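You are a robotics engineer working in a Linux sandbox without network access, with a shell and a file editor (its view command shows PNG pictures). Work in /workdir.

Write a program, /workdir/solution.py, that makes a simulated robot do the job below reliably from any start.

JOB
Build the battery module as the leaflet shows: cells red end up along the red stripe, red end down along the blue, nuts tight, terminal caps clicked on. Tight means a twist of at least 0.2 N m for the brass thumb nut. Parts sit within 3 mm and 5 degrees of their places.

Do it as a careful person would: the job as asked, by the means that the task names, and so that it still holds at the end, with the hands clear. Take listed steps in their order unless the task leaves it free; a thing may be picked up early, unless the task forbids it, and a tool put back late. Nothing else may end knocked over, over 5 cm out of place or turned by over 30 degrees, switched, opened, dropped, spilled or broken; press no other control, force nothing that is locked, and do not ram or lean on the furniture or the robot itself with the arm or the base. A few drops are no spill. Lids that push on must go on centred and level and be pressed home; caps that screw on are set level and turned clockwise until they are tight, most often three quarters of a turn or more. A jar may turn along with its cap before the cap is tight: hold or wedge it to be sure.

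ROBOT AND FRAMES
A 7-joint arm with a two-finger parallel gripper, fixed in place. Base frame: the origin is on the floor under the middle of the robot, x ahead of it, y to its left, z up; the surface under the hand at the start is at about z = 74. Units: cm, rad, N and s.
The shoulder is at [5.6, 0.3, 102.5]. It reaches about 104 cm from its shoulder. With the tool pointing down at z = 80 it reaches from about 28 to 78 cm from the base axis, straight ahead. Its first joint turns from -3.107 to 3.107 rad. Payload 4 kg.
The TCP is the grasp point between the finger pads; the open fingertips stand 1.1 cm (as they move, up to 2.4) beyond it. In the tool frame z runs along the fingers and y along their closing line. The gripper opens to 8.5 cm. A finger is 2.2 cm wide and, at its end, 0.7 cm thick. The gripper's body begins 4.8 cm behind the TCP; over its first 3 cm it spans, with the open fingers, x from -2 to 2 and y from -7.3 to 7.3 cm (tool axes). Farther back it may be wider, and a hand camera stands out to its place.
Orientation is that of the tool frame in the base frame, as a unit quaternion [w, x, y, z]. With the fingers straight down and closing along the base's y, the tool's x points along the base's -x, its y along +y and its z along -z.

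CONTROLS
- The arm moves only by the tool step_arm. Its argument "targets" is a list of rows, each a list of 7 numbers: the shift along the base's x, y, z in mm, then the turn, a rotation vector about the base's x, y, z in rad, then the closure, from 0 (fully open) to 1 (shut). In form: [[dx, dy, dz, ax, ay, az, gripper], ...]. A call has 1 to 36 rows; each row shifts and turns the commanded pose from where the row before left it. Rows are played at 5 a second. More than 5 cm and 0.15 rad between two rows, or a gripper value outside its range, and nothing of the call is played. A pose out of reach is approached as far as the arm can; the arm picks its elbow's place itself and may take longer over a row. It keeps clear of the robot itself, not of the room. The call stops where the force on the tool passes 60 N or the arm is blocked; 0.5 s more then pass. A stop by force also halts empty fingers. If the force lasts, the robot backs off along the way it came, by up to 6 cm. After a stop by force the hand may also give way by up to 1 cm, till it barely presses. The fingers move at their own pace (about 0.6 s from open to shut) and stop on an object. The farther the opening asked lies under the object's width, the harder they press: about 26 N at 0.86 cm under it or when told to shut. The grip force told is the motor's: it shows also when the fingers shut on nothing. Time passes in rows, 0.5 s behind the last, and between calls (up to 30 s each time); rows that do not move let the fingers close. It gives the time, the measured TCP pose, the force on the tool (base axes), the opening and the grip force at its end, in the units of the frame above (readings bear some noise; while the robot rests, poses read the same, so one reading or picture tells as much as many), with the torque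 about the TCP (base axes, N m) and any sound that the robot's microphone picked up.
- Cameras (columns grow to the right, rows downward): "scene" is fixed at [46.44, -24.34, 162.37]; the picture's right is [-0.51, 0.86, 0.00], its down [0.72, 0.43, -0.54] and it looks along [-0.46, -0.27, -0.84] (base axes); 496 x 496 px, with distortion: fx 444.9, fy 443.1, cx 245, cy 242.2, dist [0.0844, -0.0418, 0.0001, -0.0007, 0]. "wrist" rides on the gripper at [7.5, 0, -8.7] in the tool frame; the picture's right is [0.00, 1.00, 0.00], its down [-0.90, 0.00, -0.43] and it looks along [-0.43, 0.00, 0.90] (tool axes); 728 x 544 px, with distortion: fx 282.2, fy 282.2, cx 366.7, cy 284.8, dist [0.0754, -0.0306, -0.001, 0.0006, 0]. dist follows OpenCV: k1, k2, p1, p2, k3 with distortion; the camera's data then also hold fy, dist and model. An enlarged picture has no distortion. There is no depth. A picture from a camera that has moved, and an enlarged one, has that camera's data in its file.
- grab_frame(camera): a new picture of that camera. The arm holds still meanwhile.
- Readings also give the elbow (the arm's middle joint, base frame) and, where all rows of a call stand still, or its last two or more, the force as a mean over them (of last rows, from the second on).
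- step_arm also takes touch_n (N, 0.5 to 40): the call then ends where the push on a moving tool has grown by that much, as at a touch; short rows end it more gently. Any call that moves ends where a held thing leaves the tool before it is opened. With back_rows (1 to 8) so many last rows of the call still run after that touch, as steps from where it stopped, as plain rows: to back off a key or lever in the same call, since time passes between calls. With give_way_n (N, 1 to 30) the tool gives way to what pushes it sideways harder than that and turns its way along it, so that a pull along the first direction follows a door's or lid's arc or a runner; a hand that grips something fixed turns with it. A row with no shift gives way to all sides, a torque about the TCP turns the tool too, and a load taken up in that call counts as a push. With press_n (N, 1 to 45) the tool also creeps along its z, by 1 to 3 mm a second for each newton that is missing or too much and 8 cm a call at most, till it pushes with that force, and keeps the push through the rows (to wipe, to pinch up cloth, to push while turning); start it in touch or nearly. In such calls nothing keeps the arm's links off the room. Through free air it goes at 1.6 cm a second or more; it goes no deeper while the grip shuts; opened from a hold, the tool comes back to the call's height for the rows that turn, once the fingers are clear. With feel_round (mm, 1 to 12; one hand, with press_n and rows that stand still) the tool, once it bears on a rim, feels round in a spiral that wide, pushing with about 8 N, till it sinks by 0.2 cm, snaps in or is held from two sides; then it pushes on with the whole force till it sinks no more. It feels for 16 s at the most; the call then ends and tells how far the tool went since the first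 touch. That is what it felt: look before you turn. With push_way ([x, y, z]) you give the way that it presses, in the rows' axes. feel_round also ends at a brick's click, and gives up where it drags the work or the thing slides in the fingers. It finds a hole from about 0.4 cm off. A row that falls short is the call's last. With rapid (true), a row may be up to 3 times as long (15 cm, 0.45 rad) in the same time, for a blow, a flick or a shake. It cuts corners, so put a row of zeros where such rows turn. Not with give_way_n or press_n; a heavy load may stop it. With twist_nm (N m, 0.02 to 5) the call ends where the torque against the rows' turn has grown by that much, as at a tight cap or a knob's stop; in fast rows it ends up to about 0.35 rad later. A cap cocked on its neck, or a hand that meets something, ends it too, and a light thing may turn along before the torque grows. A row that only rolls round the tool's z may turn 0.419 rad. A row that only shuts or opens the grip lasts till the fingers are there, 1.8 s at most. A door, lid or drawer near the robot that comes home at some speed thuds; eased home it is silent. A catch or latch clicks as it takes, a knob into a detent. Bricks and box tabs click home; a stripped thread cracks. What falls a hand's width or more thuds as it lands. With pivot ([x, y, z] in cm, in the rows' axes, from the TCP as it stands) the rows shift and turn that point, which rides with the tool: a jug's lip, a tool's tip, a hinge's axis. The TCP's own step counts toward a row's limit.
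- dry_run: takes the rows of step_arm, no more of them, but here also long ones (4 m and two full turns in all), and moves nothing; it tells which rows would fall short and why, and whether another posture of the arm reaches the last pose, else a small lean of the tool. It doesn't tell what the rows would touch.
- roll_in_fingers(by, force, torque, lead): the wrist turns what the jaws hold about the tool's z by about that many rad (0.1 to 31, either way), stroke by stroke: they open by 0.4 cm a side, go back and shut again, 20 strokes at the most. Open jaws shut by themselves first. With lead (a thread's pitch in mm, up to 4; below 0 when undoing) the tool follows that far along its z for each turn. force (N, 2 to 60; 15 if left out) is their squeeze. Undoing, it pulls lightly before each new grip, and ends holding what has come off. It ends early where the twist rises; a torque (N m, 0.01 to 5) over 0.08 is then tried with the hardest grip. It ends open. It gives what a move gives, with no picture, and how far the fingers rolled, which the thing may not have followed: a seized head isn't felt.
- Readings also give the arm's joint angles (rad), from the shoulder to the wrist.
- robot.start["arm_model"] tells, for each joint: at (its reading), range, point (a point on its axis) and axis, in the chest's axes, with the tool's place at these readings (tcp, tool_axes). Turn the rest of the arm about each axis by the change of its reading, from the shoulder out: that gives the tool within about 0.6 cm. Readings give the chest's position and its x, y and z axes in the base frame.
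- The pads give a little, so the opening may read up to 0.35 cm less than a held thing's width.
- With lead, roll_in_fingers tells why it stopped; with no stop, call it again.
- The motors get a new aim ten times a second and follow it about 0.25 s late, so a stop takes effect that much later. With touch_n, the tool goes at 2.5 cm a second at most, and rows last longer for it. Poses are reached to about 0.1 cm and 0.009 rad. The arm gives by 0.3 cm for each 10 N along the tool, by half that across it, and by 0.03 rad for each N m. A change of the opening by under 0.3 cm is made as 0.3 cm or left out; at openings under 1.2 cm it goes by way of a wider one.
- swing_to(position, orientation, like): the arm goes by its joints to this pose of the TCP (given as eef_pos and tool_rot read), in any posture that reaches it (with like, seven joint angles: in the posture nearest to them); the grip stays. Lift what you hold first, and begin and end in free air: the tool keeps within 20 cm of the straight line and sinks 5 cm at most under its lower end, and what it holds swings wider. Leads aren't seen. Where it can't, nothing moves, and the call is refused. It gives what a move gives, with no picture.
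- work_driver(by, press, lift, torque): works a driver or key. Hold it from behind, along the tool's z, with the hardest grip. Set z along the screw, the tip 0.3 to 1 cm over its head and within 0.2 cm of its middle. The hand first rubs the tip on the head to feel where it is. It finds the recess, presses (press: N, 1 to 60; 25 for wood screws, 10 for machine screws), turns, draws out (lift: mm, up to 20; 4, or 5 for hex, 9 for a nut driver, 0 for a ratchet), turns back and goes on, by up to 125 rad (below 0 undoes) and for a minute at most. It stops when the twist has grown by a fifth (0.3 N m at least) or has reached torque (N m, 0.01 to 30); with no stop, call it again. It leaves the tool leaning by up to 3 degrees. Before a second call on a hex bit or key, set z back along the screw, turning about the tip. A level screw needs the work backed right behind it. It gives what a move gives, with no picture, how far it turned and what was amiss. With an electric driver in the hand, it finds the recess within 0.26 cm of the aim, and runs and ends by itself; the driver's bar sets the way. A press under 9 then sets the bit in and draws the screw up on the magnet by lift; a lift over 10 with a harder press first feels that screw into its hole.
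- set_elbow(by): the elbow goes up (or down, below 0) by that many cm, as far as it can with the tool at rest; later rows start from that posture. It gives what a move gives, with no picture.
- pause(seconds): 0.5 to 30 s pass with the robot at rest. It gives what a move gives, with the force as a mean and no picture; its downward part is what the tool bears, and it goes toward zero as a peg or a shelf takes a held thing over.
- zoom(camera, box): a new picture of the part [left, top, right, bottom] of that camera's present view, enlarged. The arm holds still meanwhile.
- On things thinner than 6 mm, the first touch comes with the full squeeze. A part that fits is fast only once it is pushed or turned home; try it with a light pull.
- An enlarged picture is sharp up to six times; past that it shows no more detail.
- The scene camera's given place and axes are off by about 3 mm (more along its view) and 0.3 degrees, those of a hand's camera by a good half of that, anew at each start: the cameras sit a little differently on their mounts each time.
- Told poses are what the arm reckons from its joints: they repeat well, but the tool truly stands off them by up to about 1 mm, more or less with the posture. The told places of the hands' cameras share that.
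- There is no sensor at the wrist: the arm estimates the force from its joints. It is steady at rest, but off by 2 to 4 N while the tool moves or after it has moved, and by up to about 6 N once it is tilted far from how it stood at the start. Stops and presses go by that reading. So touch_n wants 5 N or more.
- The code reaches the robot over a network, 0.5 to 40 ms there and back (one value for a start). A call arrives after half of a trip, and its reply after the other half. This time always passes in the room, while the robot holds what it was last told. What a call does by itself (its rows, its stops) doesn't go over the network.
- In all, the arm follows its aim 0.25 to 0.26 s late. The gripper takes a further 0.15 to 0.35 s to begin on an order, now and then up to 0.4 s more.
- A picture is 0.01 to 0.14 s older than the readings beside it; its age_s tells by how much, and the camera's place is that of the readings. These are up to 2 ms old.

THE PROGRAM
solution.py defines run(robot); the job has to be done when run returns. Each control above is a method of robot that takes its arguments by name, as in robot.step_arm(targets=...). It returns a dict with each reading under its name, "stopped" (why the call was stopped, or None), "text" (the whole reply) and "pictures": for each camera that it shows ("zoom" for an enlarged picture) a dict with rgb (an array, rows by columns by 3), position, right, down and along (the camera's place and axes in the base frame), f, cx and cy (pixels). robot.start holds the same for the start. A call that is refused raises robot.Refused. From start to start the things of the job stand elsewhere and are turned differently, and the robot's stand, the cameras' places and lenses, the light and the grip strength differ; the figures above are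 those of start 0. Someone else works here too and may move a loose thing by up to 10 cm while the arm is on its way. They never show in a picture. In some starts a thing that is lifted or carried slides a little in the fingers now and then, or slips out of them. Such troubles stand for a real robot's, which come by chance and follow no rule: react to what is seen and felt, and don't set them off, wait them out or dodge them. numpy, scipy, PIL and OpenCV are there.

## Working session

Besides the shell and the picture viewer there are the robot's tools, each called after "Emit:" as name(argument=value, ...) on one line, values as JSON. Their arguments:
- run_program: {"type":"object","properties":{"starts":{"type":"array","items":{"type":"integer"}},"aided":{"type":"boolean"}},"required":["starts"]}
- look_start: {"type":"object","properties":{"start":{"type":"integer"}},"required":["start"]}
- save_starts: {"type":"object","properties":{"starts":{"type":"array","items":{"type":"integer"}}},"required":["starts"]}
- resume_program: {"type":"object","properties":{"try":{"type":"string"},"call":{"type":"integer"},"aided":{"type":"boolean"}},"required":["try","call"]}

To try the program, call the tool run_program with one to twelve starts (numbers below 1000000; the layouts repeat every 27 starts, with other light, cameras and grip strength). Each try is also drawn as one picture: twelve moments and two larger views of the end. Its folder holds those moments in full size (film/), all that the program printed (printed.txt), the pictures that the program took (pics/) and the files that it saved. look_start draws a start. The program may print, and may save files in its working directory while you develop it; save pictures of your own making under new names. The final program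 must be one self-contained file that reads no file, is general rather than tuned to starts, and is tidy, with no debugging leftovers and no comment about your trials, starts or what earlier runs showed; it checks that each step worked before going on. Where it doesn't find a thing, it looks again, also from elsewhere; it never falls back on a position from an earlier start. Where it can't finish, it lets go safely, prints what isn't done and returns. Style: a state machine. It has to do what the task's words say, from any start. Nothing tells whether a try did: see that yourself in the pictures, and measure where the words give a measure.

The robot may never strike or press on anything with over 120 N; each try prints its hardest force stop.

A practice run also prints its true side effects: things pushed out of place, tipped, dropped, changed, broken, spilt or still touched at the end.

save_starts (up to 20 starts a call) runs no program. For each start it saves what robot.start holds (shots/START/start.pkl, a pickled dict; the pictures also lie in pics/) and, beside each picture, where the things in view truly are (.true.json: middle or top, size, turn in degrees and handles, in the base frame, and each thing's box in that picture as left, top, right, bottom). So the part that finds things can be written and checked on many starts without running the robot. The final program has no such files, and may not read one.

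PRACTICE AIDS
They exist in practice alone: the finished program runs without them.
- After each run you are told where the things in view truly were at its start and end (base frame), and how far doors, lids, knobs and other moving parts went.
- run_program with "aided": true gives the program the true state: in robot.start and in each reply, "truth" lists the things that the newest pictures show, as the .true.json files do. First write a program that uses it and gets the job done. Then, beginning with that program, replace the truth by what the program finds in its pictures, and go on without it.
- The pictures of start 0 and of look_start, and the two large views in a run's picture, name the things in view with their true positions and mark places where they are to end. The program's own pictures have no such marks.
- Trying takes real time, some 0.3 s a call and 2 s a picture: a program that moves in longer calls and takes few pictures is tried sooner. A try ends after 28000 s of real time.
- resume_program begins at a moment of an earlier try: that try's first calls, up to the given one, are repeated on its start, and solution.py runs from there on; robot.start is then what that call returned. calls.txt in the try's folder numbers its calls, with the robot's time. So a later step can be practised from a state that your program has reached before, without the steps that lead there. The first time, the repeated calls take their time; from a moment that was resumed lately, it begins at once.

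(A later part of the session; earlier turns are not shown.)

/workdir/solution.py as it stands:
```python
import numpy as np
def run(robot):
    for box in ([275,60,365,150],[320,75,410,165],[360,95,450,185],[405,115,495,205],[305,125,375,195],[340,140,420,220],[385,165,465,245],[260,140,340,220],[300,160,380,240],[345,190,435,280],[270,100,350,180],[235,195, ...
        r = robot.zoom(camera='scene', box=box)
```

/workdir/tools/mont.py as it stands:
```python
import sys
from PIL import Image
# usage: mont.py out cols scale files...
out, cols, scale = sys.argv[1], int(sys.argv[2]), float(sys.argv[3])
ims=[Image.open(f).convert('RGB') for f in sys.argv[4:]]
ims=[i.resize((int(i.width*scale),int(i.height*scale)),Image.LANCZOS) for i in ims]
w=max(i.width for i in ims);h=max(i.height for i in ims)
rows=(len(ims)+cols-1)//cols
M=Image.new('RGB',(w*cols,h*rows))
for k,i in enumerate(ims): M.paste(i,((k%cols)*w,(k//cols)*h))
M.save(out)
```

View /workdir/out/a.png

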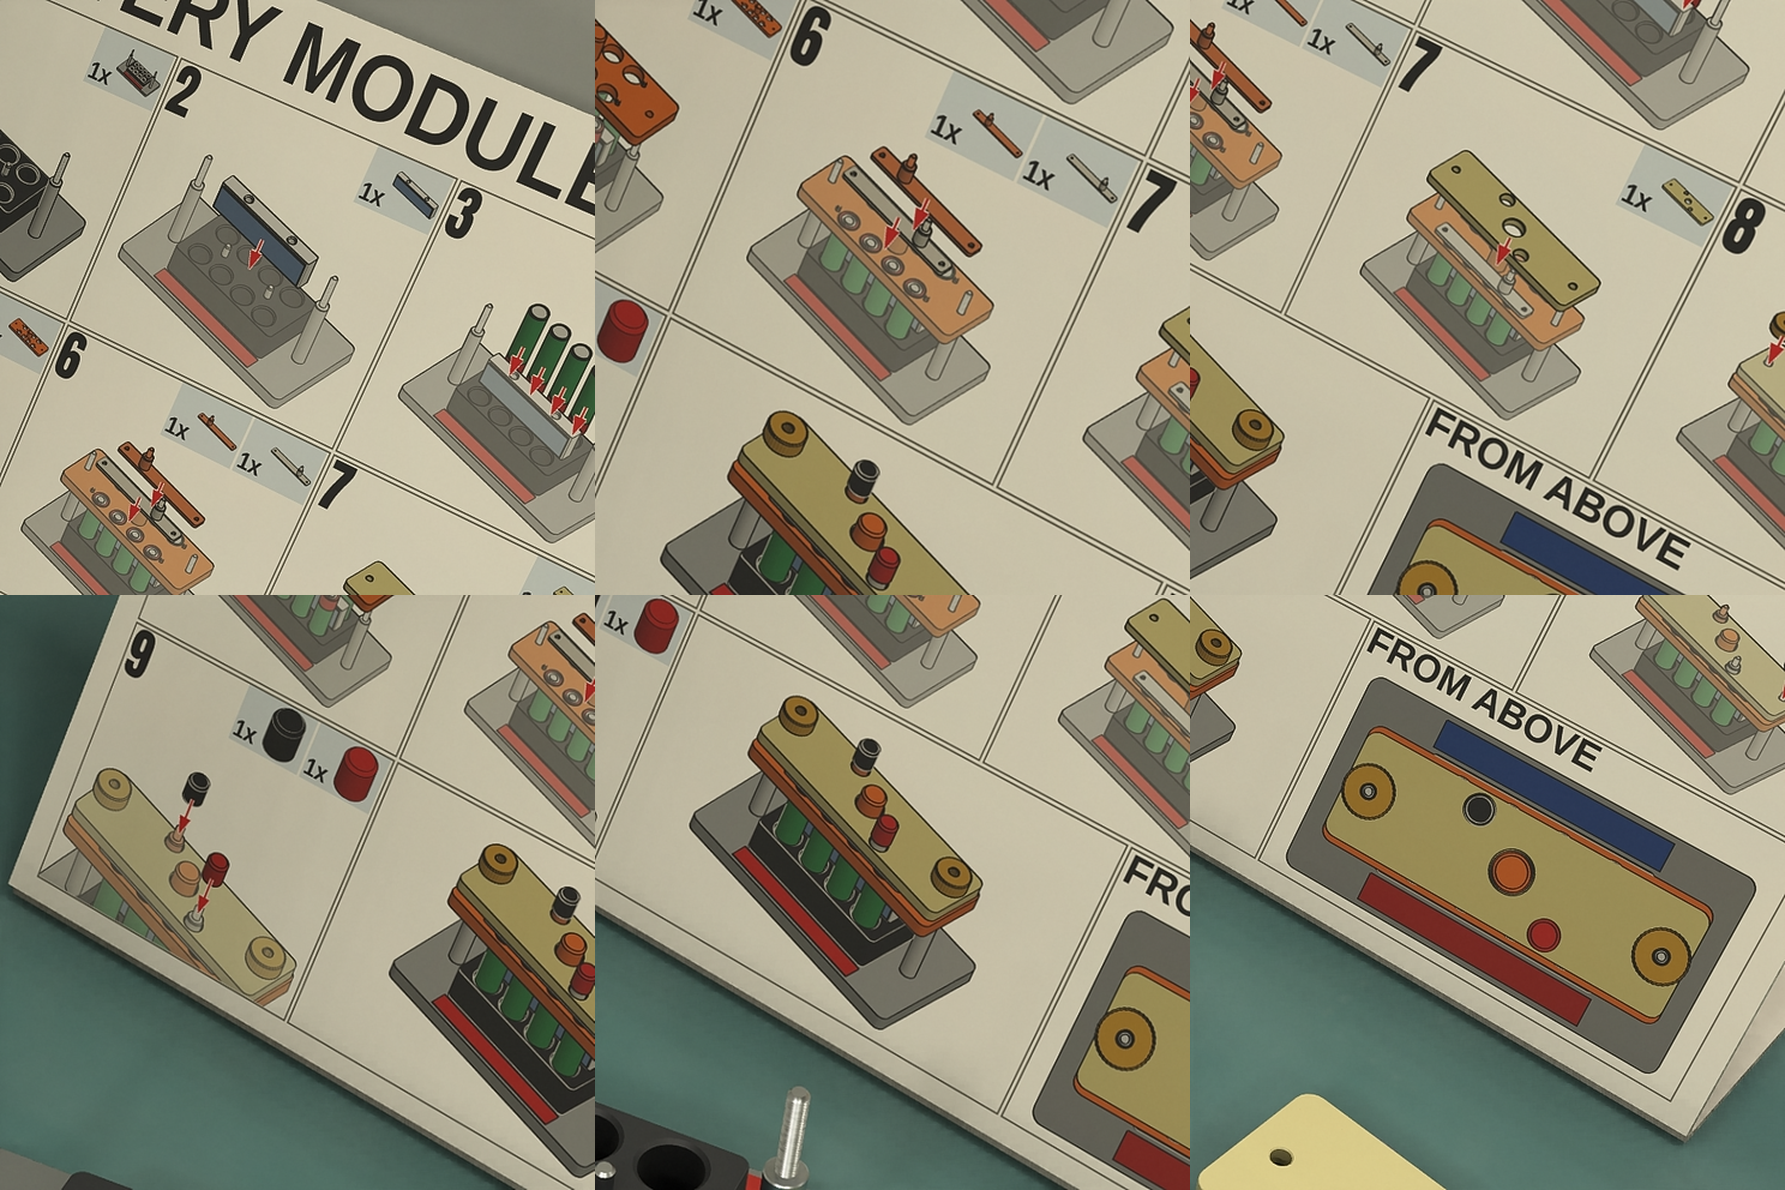

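View /workdir/runs/004_start12/film.png

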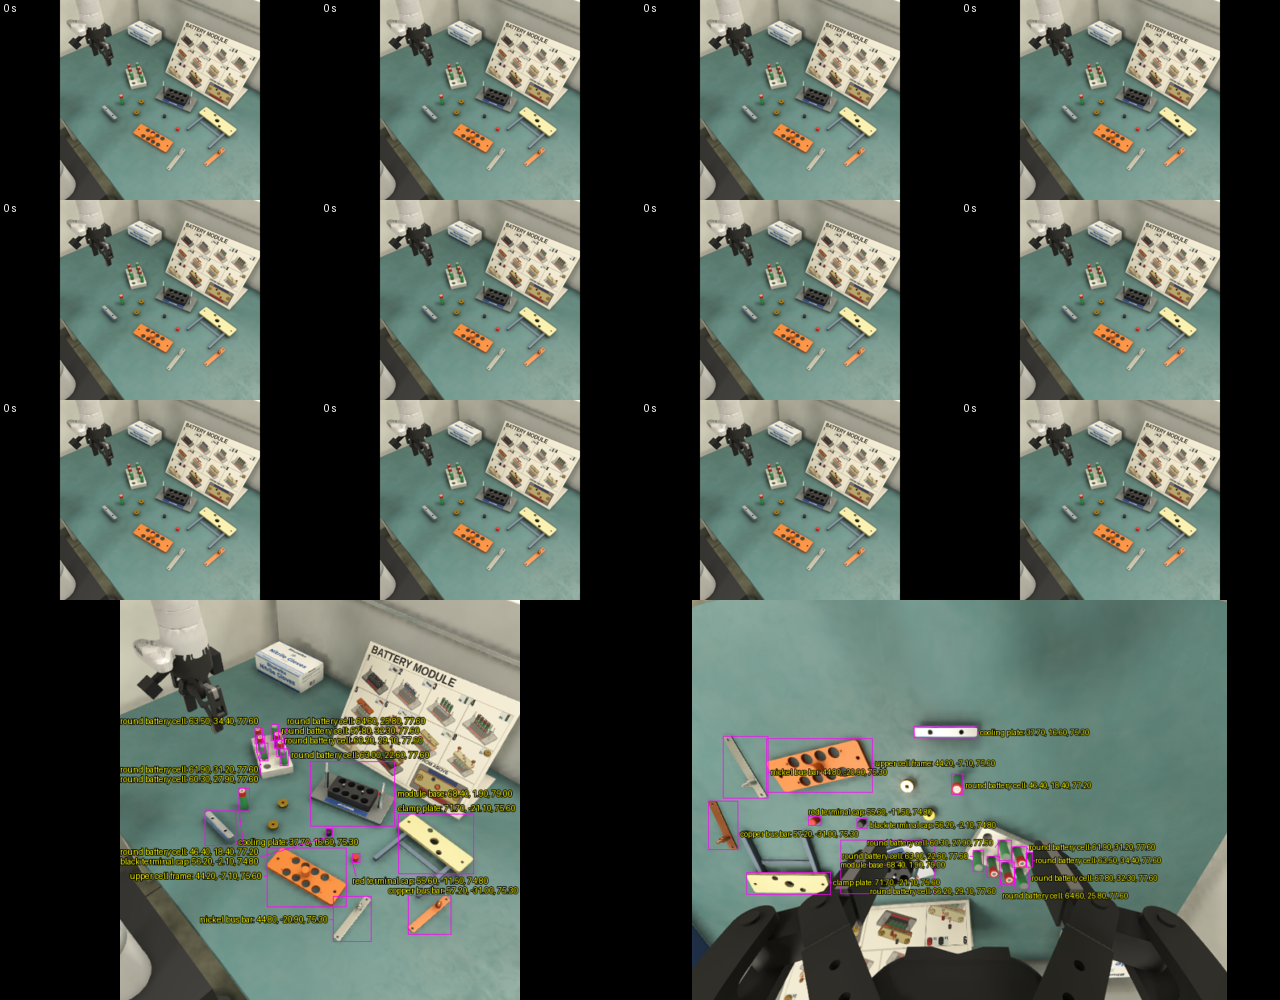

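```bash
cd /workdir; mkdir -p dev
cat > dev/basic.py <<'EOF'
import numpy as np, time, pickle
from scipy.spatial.transform import Rotation as Rot
def quat2R(q): return Rot.from_quat([q[1],q[2],q[3],q[0]]).as_matrix()
def down(yaw, tilt=0.0):
    """tool x (camera side) at azimuth yaw; tilt>0 lifts camera side"""
    x=np.array([np.cos(yaw),np.sin(yaw),0.]); z=np.array([0,0,-1.]); y=np.cross(z,x)
    x,z = x*np.cos(tilt)-z*np.sin(tilt), z*np.cos(tilt)+x*np.sin(tilt)
    return np.column_stack([x,y,z])
class Arm:
    def __init__(s, robot):
        s.r=robot; s.last=robot.start; s.g=0.0; s.log=[]
    @property
    def p(s): return np.array(s.last['eef_pos'],float)
    @property
    def R(s): return quat2R(s.last['tool_rot'])
    def step(s, rows, **k):
        t=time.time()
        s.last=s.r.step_arm(targets=[[float(v) for v in r] for r in rows], **k)
        l=s.last
        print(f"[{s.r._n}] rows {len(rows)} t={l['time_s']} p={l['eef_pos']} q={l['tool_rot']} F={l['ft_force']} w={l['grip_width']} ff={l['finger_force']} stop={l['stopped']} j={l['joint angles']} real={time.time()-t:.1f} pics={list(l.get('pictures',{}))}")
        return s.last
    def goto(s,p,R=None,g=None,v=4.0,w=0.14,hold=0,**k):
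        if g is not None: s.g=g
        d=np.array(p,float)-s.p
        rv=np.zeros(3) if R is None else Rot.from_matrix(R@s.R.T).as_rotvec()
        n=max(1,int(np.ceil(max(np.linalg.norm(d)/v,np.linalg.norm(rv)/w))))
        rows=[[*(d*10/n),*(rv/n),s.g]]*n+[[0]*6+[s.g]]*hold
        while rows:
            s.step(rows[:36],**k); rows=rows[36:]
        return s.last
    def pic(s,box=None,cam='wrist',tag=''):
        t=time.time()
        r=s.r.grab_frame(camera=cam) if box is None else s.r.zoom(camera=cam,box=[int(b) for b in box])
        P=r['pictures'][cam if box is None else 'zoom']
        s.log.append(dict(tag=tag,pic=P,p=s.p,R=s.R,w=s.last['grip_width'],truth=r.get('truth'),q=s.last['joint angles']))
        print('pic',s.r._n,tag,P['rgb'].shape,P['f'],P['cx'],P['cy'],P['position'],round(time.time()-t,1), [k for k in r if k!='pictures'])
        return P
    def save(s,name='log.pkl'): pickle.dump(s.log,open(name,'wb'))
EOF
cat dev/basic.py > solution.py; cat >> solution.py <<'EOF'
def run(robot):
    a=Arm(robot)
    print(a.R)
    a.goto([50,10,100],down(np.pi/2))
    print(a.last['text'])
    a.goto([50,10,100],down(0))
    for i in range(4): a.step([[0.3,0,0,0,0,0,0]])
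    for i in range(2): a.step([[0,0,0,0,0,0,0]])
    for g in (0.2,0.4,0.6,0.7,0.8,0.9,1.0):
        a.step([[0,0,0,0,0,0,g]]); 
        if g in (0.4,0.8,1.0): a.pic(tag=f'grip{g}')
    a.g=0.0
    things={'base':(68.4,1.9,78),'cool':(37.7,16.6,76),'frame':(44.2,-7.1,75),'clamp':(71.7,-21.1,76),'tray':(63.3,28.5,78),'ni':(44.8,-20.9,74.5),'cu':(57.2,-31,74.5),'caps':(55,-3,74.5),'nuts':(52,14,74.5)}
    for n,c in things.items():
        for yaw in (-1.3,0.0,1.3):
            R=down(yaw)
            dist=24 if n in('base','frame','clamp','tray','caps','nuts') else 19
            cam=np.array(c)+dist*np.array([np.cos(yaw)*0.2,np.sin(yaw)*0.2,0.98])
            p=cam-R@np.array([7.5,0,-8.7])
            a.goto(p,R)
            a.pic([364-140,205-105,364+140,205+105],tag=n)
    a.save()
EOF
```

```text
(no output)
```

Emit:
run_program(starts=[12], aided=true)

```text
start 12: the program ran to its end; ended at 101 s after 72 calls; force stops 0; side effects: none; picture: runs/005_start12/film.png
truly, at the start (base frame, cm): module base middle [68.4, 1.9, 79.0], turned 109.0 degrees; cooling plate middle [37.7, 16.6, 75.3], turned -90.0 degrees; upper cell frame middle [44.2, -7.1, 75.6], turned 104.0 degrees; clamp plate middle [71.7, -21.1, 75.6], turned -91.0 degrees; round battery cell middle [63.5, 34.4, 77.6], turned -116.0 degrees; round battery cell middle [61.9, 31.2, 77.6], turned -116.0 degrees; round battery cell middle [60.3, 27.9, 77.6], turned -116.0 degrees; round battery cell middle [46.4, 18.4, 77.2], turned -169.0 degrees; round battery cell middle [67.8, 32.3, 77.6], turned -116.0 degrees; round battery cell middle [66.2, 29.1, 77.6], turned -116.0 degrees; round battery cell middle [64.6, 25.8, 77.6], turned -116.0 degrees; round battery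 cell middle [63.0, 22.6, 77.6], turned -116.0 degrees; nickel bus bar middle [44.8, -20.9, 75.3], turned 9.0 degrees; copper bus bar middle [57.2, -31.0, 75.3], turned 176.0 degrees; red terminal cap middle [55.6, -11.5, 74.8], turned -112.0 degrees; black terminal cap middle [56.2, -2.1, 74.8], turned 132.0 degrees
truly, at the end (base frame, cm): module base middle [68.4, 1.9, 79.0], turned 109.0 degrees; cooling plate middle [37.7, 16.6, 75.3], turned -90.0 degrees; upper cell frame middle [44.2, -7.1, 75.6], turned 104.0 degrees; clamp plate middle [71.7, -21.1, 75.6], turned -91.0 degrees; round battery cell middle [46.4, 18.4, 77.2], turned -169.0 degrees; round battery cell middle [63.0, 22.6, 77.6], turned -116.0 degrees; nickel bus bar middle [44.8, -20.9, 75.3], turned 9.0 degrees; copper bus bar middle [57.2, -31.0, 75.3], turned 176.0 degrees; red terminal cap middle [55.6, -11.5, 74.8], turned -112.0 degrees; black terminal cap middle [56.2, -2.1, 74.8], turned 132.0 degrees; brass thumb nut middle [53.9, 12.4, 74.7], turned -158.0 degrees; brass thumb nut middle [47.7, 8.6, 74.7], turned -107.0 degrees; graded cell holder middle [63.2, 28.5, 75.2], turned -116.0 degrees; plate rest middle [66.7, -21.0, 74.6], turned -91.0 degrees; battery module leaflet middle [90.5, 0.9, 87.3], turned -85.0 degrees
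3.0 pics=[]
pic 59 cu (543, 728, 3) 745.7 371.0 475.7 [ 61.03 -31.02  93.27] 1.9 ['stopped', 'text', '2.64 times; it has an f, cx and cy of its own', 'truth']
[60] rows 10 t=82.0 p=[56.24, -34.53, 84.37] q=[-0.002, 0.797, 0.605, -0.004] F=[1.4, -0.3, -1.1] w=8.51 ff=0.0 stop=None j=[-0.586, 0.892, 0.03, 1.126, -0.017, 1.129, 1.911] real=3.3 pics=[]
pic 61 cu (543, 728, 3) 745.7 371.0 475.7 [ 58.36 -27.33  93.11] 1.2 ['stopped', 'text', '2.64 times; it has an f, cx and cy of its own', 'truth']
[62] rows 19 t=86.3 p=[54.3, -0.31, 89.27] q=[0.002, 0.795, -0.607, 0.001] F=[0.3, 0.1, 0.7] w=8.51 ff=0.1 stop=None j=[0.44, 0.637, 0.712, 1.628, -0.459, 1.051, -0.894] real=4.5 pics=[]
pic 63 caps (543, 728, 3) 745.7 371.0 475.7 [56.33 -7.54 98.11] 1.9 ['stopped', 'text', '2.64 times; it has an f, cx and cy of its own', 'truth']
[64] rows 10 t=88.9 p=[52.36, -3.09, 89.32] q=[0.002, 1.0, 0.002, 0.0] F=[1.7, 1.1, -0.2] w=8.51 ff=0.0 stop=None j=[0.185, 0.539, 0.377, 1.688, -0.229, 0.958, 0.279] real=3.2 pics=[]
pic 65 caps (543, 728, 3) 745.7 371.0 475.7 [59.87 -3.06 98.12] 1.5 ['stopped', 'text', '2.64 times; it has an f, cx and cy of its own', 'truth']
[66] rows 10 t=91.5 p=[54.27, -5.51, 89.34] q=[-0.001, 0.796, 0.605, -0.001] F=[-0.2, 0.4, -0.1] w=8.51 ff=0.1 stop=None j=[-0.086, 0.567, 0.049, 1.6, -0.031, 0.979, 1.445] real=4.0 pics=[]
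pic 67 caps (543, 728, 3) 745.7 371.0 475.7 [56.3   1.64 98.12] 2.1 ['stopped', 'text', '2.64 times; it has an f, cx and cy of its own', 'truth']
[68] rows 19 t=95.9 p=[51.25, 16.58, 89.34] q=[-0.002, 0.795, -0.607, 0.001] F=[1.8, 0.1, 0.0] w=8.51 ff=0.1 stop=None j=[0.803, 0.634, 0.724, 1.639, -0.469, 1.047, -1.239] real=6.0 pics=[]
pic 69 nuts (543, 728, 3) 745.7 371.0 475.7 [53.22  9.31 98.13] 1.3 ['stopped', 'text', '2.64 times; it has an f, cx and cy of its own', 'truth']
[70] rows 10 t=98.4 p=[49.25, 13.91, 89.31] q=[0.002, 1.0, 0.001, 0.002] F=[1.6, 0.5, 0.3] w=8.51 ff=0.1 stop=None j=[0.562, 0.518, 0.368, 1.726, -0.218, 0.935, -0.105] real=4.2 pics=[]
pic 71 nuts (543, 728, 3) 745.7 371.0 475.7 [56.76 13.89 98.09] 1.9 ['stopped', 'text', '2.64 times; it has an f, cx and cy of its own', 'truth']
[72] rows 10 t=100.9 p=[51.26, 11.43, 89.31] q=[0.0, 0.796, 0.606, -0.001] F=[-0.3, 1.6, -0.1] w=8.51 ff=0.1 stop=None j=[0.271, 0.531, 0.038, 1.669, -0.023, 0.944, 1.079] real=4.2 pics=[]
pic 73 nuts (543, 728, 3) 745.7 371.0 475.7 [53.28 18.63 98.11] 1.4 ['stopped', 'text', '2.64 times; it has an f, cx and cy of its own', 'truth']
```

```bash
cd /workdir; ls runs/005_start12; head -50 runs/005_start12/printed.txt | cut -c1-260; head -5 runs/005_start12/calls.txt; python3 - <<'EOF'
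import pickle
L=pickle.load(open('runs/005_start12/log.pkl','rb'))
seen={}
for l in L:
    for t in l['truth']: seen[t['name']]=t
for k,t in seen.items(): print(t)
EOF
```

```text
calls.txt
film
film.png
log.pkl
pics
printed.txt
solution.py
[[-1.  0.  0.]
 [ 0.  1.  0.]
 [ 0.  0. -1.]]
[2] rows 12 t=2.9 p=[50.11, 9.95, 100.02] q=[0.0, 0.708, 0.706, 0.003] F=[0.7, -1.1, 0.9] w=8.51 ff=0.0 stop=None j=[0.044, 0.393, -0.251, 1.531, 0.099, 1.227, 1.257] real=2.9 pics=[]
time_s: 2.9
eef_pos: [50.11, 9.95, 100.02]
tool_rot: [0.0, 0.708, 0.706, 0.003]
ft_force: [0.7, -1.1, 0.9]
moment: [0.12, 0.05, -0.07]
grip_width: 8.51
finger_force: 0.0
joint angles: [0.044, 0.393, -0.251, 1.531, 0.099, 1.227, 1.257]
elbow: [22.01, 0.07, 141.4]
joints allow a turn about the tool's z of: [5.411, -2.618]
chest position: [0.02, 0.01, 102.48]
chest axes: [[1.0, 0.0, 0.0], [0.0, 1.0, 0.0], [0.0, 0.0, 1.0]]
[3] rows 12 t=5.8 p=[49.96, 9.95, 100.05] q=[-0.004, 1.0, 0.0, -0.001] F=[1.4, 0.4, -1.0] w=8.51 ff=0.1 stop=None j=[0.26, 0.375, 0.066, 1.541, -0.035, 1.227, -0.187] real=3.5 pics=[]
[4] rows 1 t=6.6 p=[49.97, 9.93, 100.01] q=[-0.003, 1.0, 0.002, -0.001] F=[1.2, 0.3, -1.3] w=8.51 ff=0.1 stop=None j=[0.26, 0.377, 0.066, 1.539, -0.033, 1.227, -0.185] real=1.8 pics=[]
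[5] rows 1 t=7.3 p=[49.97, 9.93, 100.01] q=[-0.003, 1.0, 0.002, -0.001] F=[1.2, 0.3, -1.2] w=8.51 ff=0.1 stop=None j=[0.26, 0.377, 0.066, 1.539, -0.033, 1.227, -0.183] real=1.1 pics=[]
[6] rows 1 t=8.0 p=[50.04, 9.86, 100.03] q=[-0.003, 1.0, 0.002, -0.001] F=[0.9, 0.5, -1.2] w=8.51 ff=0.0 stop=None j=[0.258, 0.377, 0.066, 1.538, -0.035, 1.229, -0.182] real=1.0 pics=[]
[7] rows 1 t=8.7 p=[50.1, 9.95, 100.04] q=[-0.003, 1.0, 0.002, -0.001] F=[1.0, 0.3, -1.9] w=8.51 ff=0.0 stop=None j=[0.26, 0.379, 0.066, 1.536, -0.033, 1.229, -0.183] real=0.8 pics=[]
[8] rows 1 t=9.4 p=[50.11, 9.95, 100.04] q=[-0.003, 1.0, 0.002, -0.001] F=[1.1, 0.4, -1.7] w=8.51 ff=0.0 stop=None j=[0.26, 0.379, 0.066, 1.536, -0.033, 1.229, -0.183] real=1.0 pics=[]
[9] rows 1 t=10.1 p=[50.11, 9.94, 100.04] q=[-0.003, 1.0, 0.002, -0.001] F=[1.1, 0.3, -1.8] w=8.51 ff=0.0 stop=None j=[0.26, 0.379, 0.066, 1.536, -0.033, 1.229, -0.183] real=1.1 pics=[]
[10] rows 1 t=11.2 p=[50.11, 9.95, 100.04] q=[-0.003, 1.0, 0.002, -0.001] F=[1.0, 0.3, -1.8] w=6.84 ff=0.1 stop=None j=[0.26, 0.379, 0.066, 1.536, -0.033, 1.229, -0.183] real=1.4 pics=[]
[11] rows 1 t=12.3 p=[50.11, 9.94, 100.04] q=[-0.003, 1.0, 0.002, -0.001] F=[1.2, 0.3, -1.8] w=5.13 ff=0.1 stop=None j=[0.26, 0.379, 0.066, 1.536, -0.033, 1.229, -0.183] real=2.0 pics=[]
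pic 12 grip0.4 (544, 728, 3) 282.2 366.7 284.8 [ 57.62   9.89 108.79] 1.6 ['stopped', 'text', 'taken', 'truth']
[13] rows 1 t=13.5 p=[50.11, 9.95, 100.04] q=[-0.003, 1.0, 0.002, -0.001] F=[1.0, 0.3, -1.8] w=3.43 ff=0.0 stop=None j=[0.26, 0.379, 0.066, 1.536, -0.033, 1.229, -0.183] real=1.5 pics=[]
[14] rows 1 t=14.4 p=[50.11, 9.95, 100.04] q=[-0.003, 1.0, 0.002, -0.001] F=[1.0, 0.3, -1.8] w=2.53 ff=0.0 stop=None j=[0.26, 0.379, 0.066, 1.536, -0.033, 1.229, -0.183] real=1.2 pics=[]
[15] rows 1 t=15.5 p=[50.11, 9.94, 100.04] q=[-0.003, 1.0, 0.002, -0.001] F=[1.0, 0.3, -1.9] w=1.72 ff=0.1 stop=None j=[0.26, 0.379, 0.066, 1.536, -0.033, 1.229, -0.183] real=1.3 pics=[]
pic 16 grip0.8 (544, 728, 3) 282.2 366.7 284.8 [ 57.62   9.89 108.8 ] 1.5 ['stopped', 'text', 'taken', 'truth']
[17] rows 1 t=16.6 p=[50.11, 9.95, 100.04] q=[-0.003, 1.0, 0.002, -0.001] F=[1.1, 0.3, -1.8] w=0.88 ff=0.2 stop=None j=[0.26, 0.379, 0.066, 1.536, -0.033, 1.229, -0.183] real=1.1 pics=[]
[18] rows 1 t=17.8 p=[50.11, 9.94, 100.04] q=[-0.003, 1.0, 0.002, -0.001] F=[1.0, 0.3, -1.8] w=0.0 ff=25.2 stop=None j=[0.26, 0.379, 0.066, 1.536, -0.033, 1.229, -0.183] real=2.0 pics=[]
pic 19 grip1.0 (544, 728, 3) 282.2 366.7 284.8 [ 57.62   9.89 108.79] 1.6 ['stopped', 'text', 'taken', 'truth']
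[20] rows 10 t=20.3 p=[67.68, 4.51, 92.81] q=[0.002, 0.797, -0.605, -0.003] F=[-0.2, -0.2, -0.3] w=8.51 ff=0.0 stop=None j=[0.218, 0.852, 0.36, 0.956, -0.276, 1.382, -1.218] real=2.9 pics=[]
pic 21 base (543, 728, 3) 745.7 371.0 475.7 [ 69.78  -2.76 101.56] 1.6 ['stopped', 'text', '2.64 times; it has an f, cx and cy of its own', 'truth']
[22] rows 10 t=22.8 p=[65.69, 1.87, 92.77] q=[0.0, 1.0, -0.001, 0.0] F=[1.4, 0.7, 0.2] w=8.51 ff=0.0 stop=None j=[0.059, 0.775, 0.066, 1.079, -0.049, 1.288, 0.0] real=3.8 pics=[]
pic 23 base (543, 728, 3) 745.7 371.0 475.7 [ 73.19   1.83 101.59] 2.0 ['stopped', 'text', '2.64 times; it has an f, cx and cy of its own', 'truth']
[24] rows 10 t=25.4 p=[67.71, -0.71, 92.87] q=[-0.001, 0.797, 0.604, -0.001] F=[-0.1, 0.8, 0.2] w=8.51 ff=0.0 stop=None j=[-0.106, 0.848, -0.227, 0.955, 0.171, 1.358, 1.216] real=3.3 pics=[]
pic 25 base (543, 728, 3) 745.7 371.0 475.7 [ 69.75   6.48 101.69] 1.5 ['stopped', 'text', '2.64 times; it has an f, cx and cy of its own', 'truth']
[26] rows 19 t=29.7 p=[36.7, 20.18, 85.81] q=[-0.002, 0.796, -0.605, 0.0] F=[3.2, -0.6, 0.2] w=8.51 ff=0.1 stop=None j=[0.885, 0.422, 0.405, 2.059, -0.253, 0.703, -1.62] real=3.7 pics=[]
pic 27 cool (543, 728, 3) 745.7 371.0 475.7 [38.7  12.92 94.6 ] 1.9 ['stopped', 'text', '2.64 times; it has an f, cx and cy of its own', 'truth']
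[28] rows 10 t=32.3 p=[34.03, 16.67, 85.89] q=[0.0, 1.0, 0.004, 0.002] F=[0.4, 0.5, -0.1] w=8.51 ff=0.1 stop=None j=[0.581, 0.337, 0.059, 2.173, -0.031, 0.63, -0.494] real=3.4 pics=[]
pic 29 cool (543, 728, 3) 745.7 371.0 475.7 [41.52 16.67 94.71] 1.3 ['stopped', 'text', '2.64 times; it has an f, cx and cy of its own', 'truth']
[30] rows 10 t=34.8 p=[36.7, 13.04, 85.91] q=[0.0, 0.798, 0.603, 0.002] F=[0.5, -0.5, 0.5] w=8.51 ff=0.0 stop=None j=[0.178, 0.368, -0.276, 2.142, 0.159, 0.648, 0.731] real=2.8 pics=[]
pic 31 cool (543, 728, 3) 745.7 371.0 475.7 [38.72 20.19 94.75] 1.8 ['stopped', 'text', '2.64 times; it has an f, cx and cy of its own', 'truth']
[32] rows 19 t=39.1 p=[43.6, -4.45, 89.92] q=[-0.002, 0.795, -0.607, -0.001] F=[1.0, -0.3, -1.4] w=8.51 ff=0.0 stop=None j=[0.188, 0.365, 0.412, 1.965, -0.199, 0.852, -0.972] real=4.6 pics=[]
pic 33 frame (543, 728, 3) 745.7 371.0 475.7 [ 45.58 -11.8   98.68] 1.4 ['stopped', 'text', '2.64 times; it has an f, cx and cy of its own', 'truth']
[34] rows 10 t=41.7 p=[41.49, -7.1, 89.81] q=[0.0, 1.0, 0.003, 0.002] F=[2.7, 0.5, -0.6] w=8.51 ff=0.1 stop=None j=[-0.112, 0.319, 0.113, 2.012, -0.051, 0.808, 0.264] real=2.9 pics=[]
pic 35 frame (543, 728, 3) 745.7 371.0 475.7 [48.94 -7.08 98.65] 1.9 ['stopped', 'text', '2.64 times; it has an f, cx and cy of its own', 'truth']
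[36] rows 10 t=44.2 p=[43.49, -9.64, 89.77] q=[0.001, 0.796, 0.605, 0.0] F=[0.7, 1.4, 0.7] w=8.51 ff=0.1 stop=None j=[-0.368, 0.379, -0.15, 1.927, 0.077, 0.841, 1.477] real=2.2 pics=[]
1 2.9 s step_arm
2 5.8 s step_arm
3 6.6 s step_arm
4 7.3 s step_arm
5 8.0 s step_arm
{'name': 'module base', 'centre': [68.4, 1.9, 79.0], 'size': [19.6, 10.0, 10.0], 'yaw': 109.0, 'tilt': 0, 'foot_top_z': [74.0, 84.0]}
{'name': 'cooling plate', 'centre': [37.7, 16.6, 75.3], 'size': [10.4, 1.6, 2.6], 'yaw': -90.0, 'tilt': 0, 'foot_top_z': [74.0, 76.6]}
{'name': 'upper cell frame', 'centre': [44.2, -7.1, 75.6], 'size': [17.6, 6.0, 3.2], 'yaw': 104.0, 'tilt': 0, 'foot_top_z': [74.0, 77.2]}
{'name': 'clamp plate', 'centre': [71.7, -21.1, 75.6], 'size': [17.6, 5.4, 0.8], 'yaw': -91.0, 'tilt': 0, 'foot_top_z': [75.2, 76.0]}
{'name': 'round battery cell', 'centre': [63.0, 22.6, 77.6], 'size': [1.8, 1.8, 6.5], 'yaw': -116.0, 'tilt': 180, 'foot_top_z': [74.4, 80.9]}
{'name': 'nickel bus bar', 'centre': [44.8, -20.9, 75.3], 'size': [11.6, 1.6, 2.6], 'yaw': 9.0, 'tilt': 0, 'foot_top_z': [74.0, 76.6]}
{'name': 'copper bus bar', 'centre': [57.2, -31.0, 75.3], 'size': [11.6, 1.6, 2.6], 'yaw': 176.0, 'tilt': 0, 'foot_top_z': [74.0, 76.6]}
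{'name': 'red terminal cap', 'centre': [55.6, -11.5, 74.8], 'size': [1.5, 1.5, 1.5], 'yaw': -112.0, 'tilt': 0, 'foot_top_z': [74.0, 75.5]}
{'name': 'black terminal cap', 'centre': [56.2, -2.1, 74.8], 'size': [1.5, 1.5, 1.5], 'yaw': 132.0, 'tilt': 0, 'foot_top_z': [74.0, 75.5]}
```

```bash
cd /workdir; python3 - <<'EOF'
import pickle
from PIL import Image
L=pickle.load(open('runs/005_start12/log.pkl','rb'))
for i,l in enumerate(L): Image.fromarray(l['pic']['rgb']).save(f'out/g{i:02d}.png')
EOF
python3 tools/mont.py out/a.png 3 0.9 out/g0[0-8].png; python3 tools/mont.py out/b.png 3 0.9 out/g{09,10,13,15,16,19,22,25,28}.png
```

```text
(no output)
```

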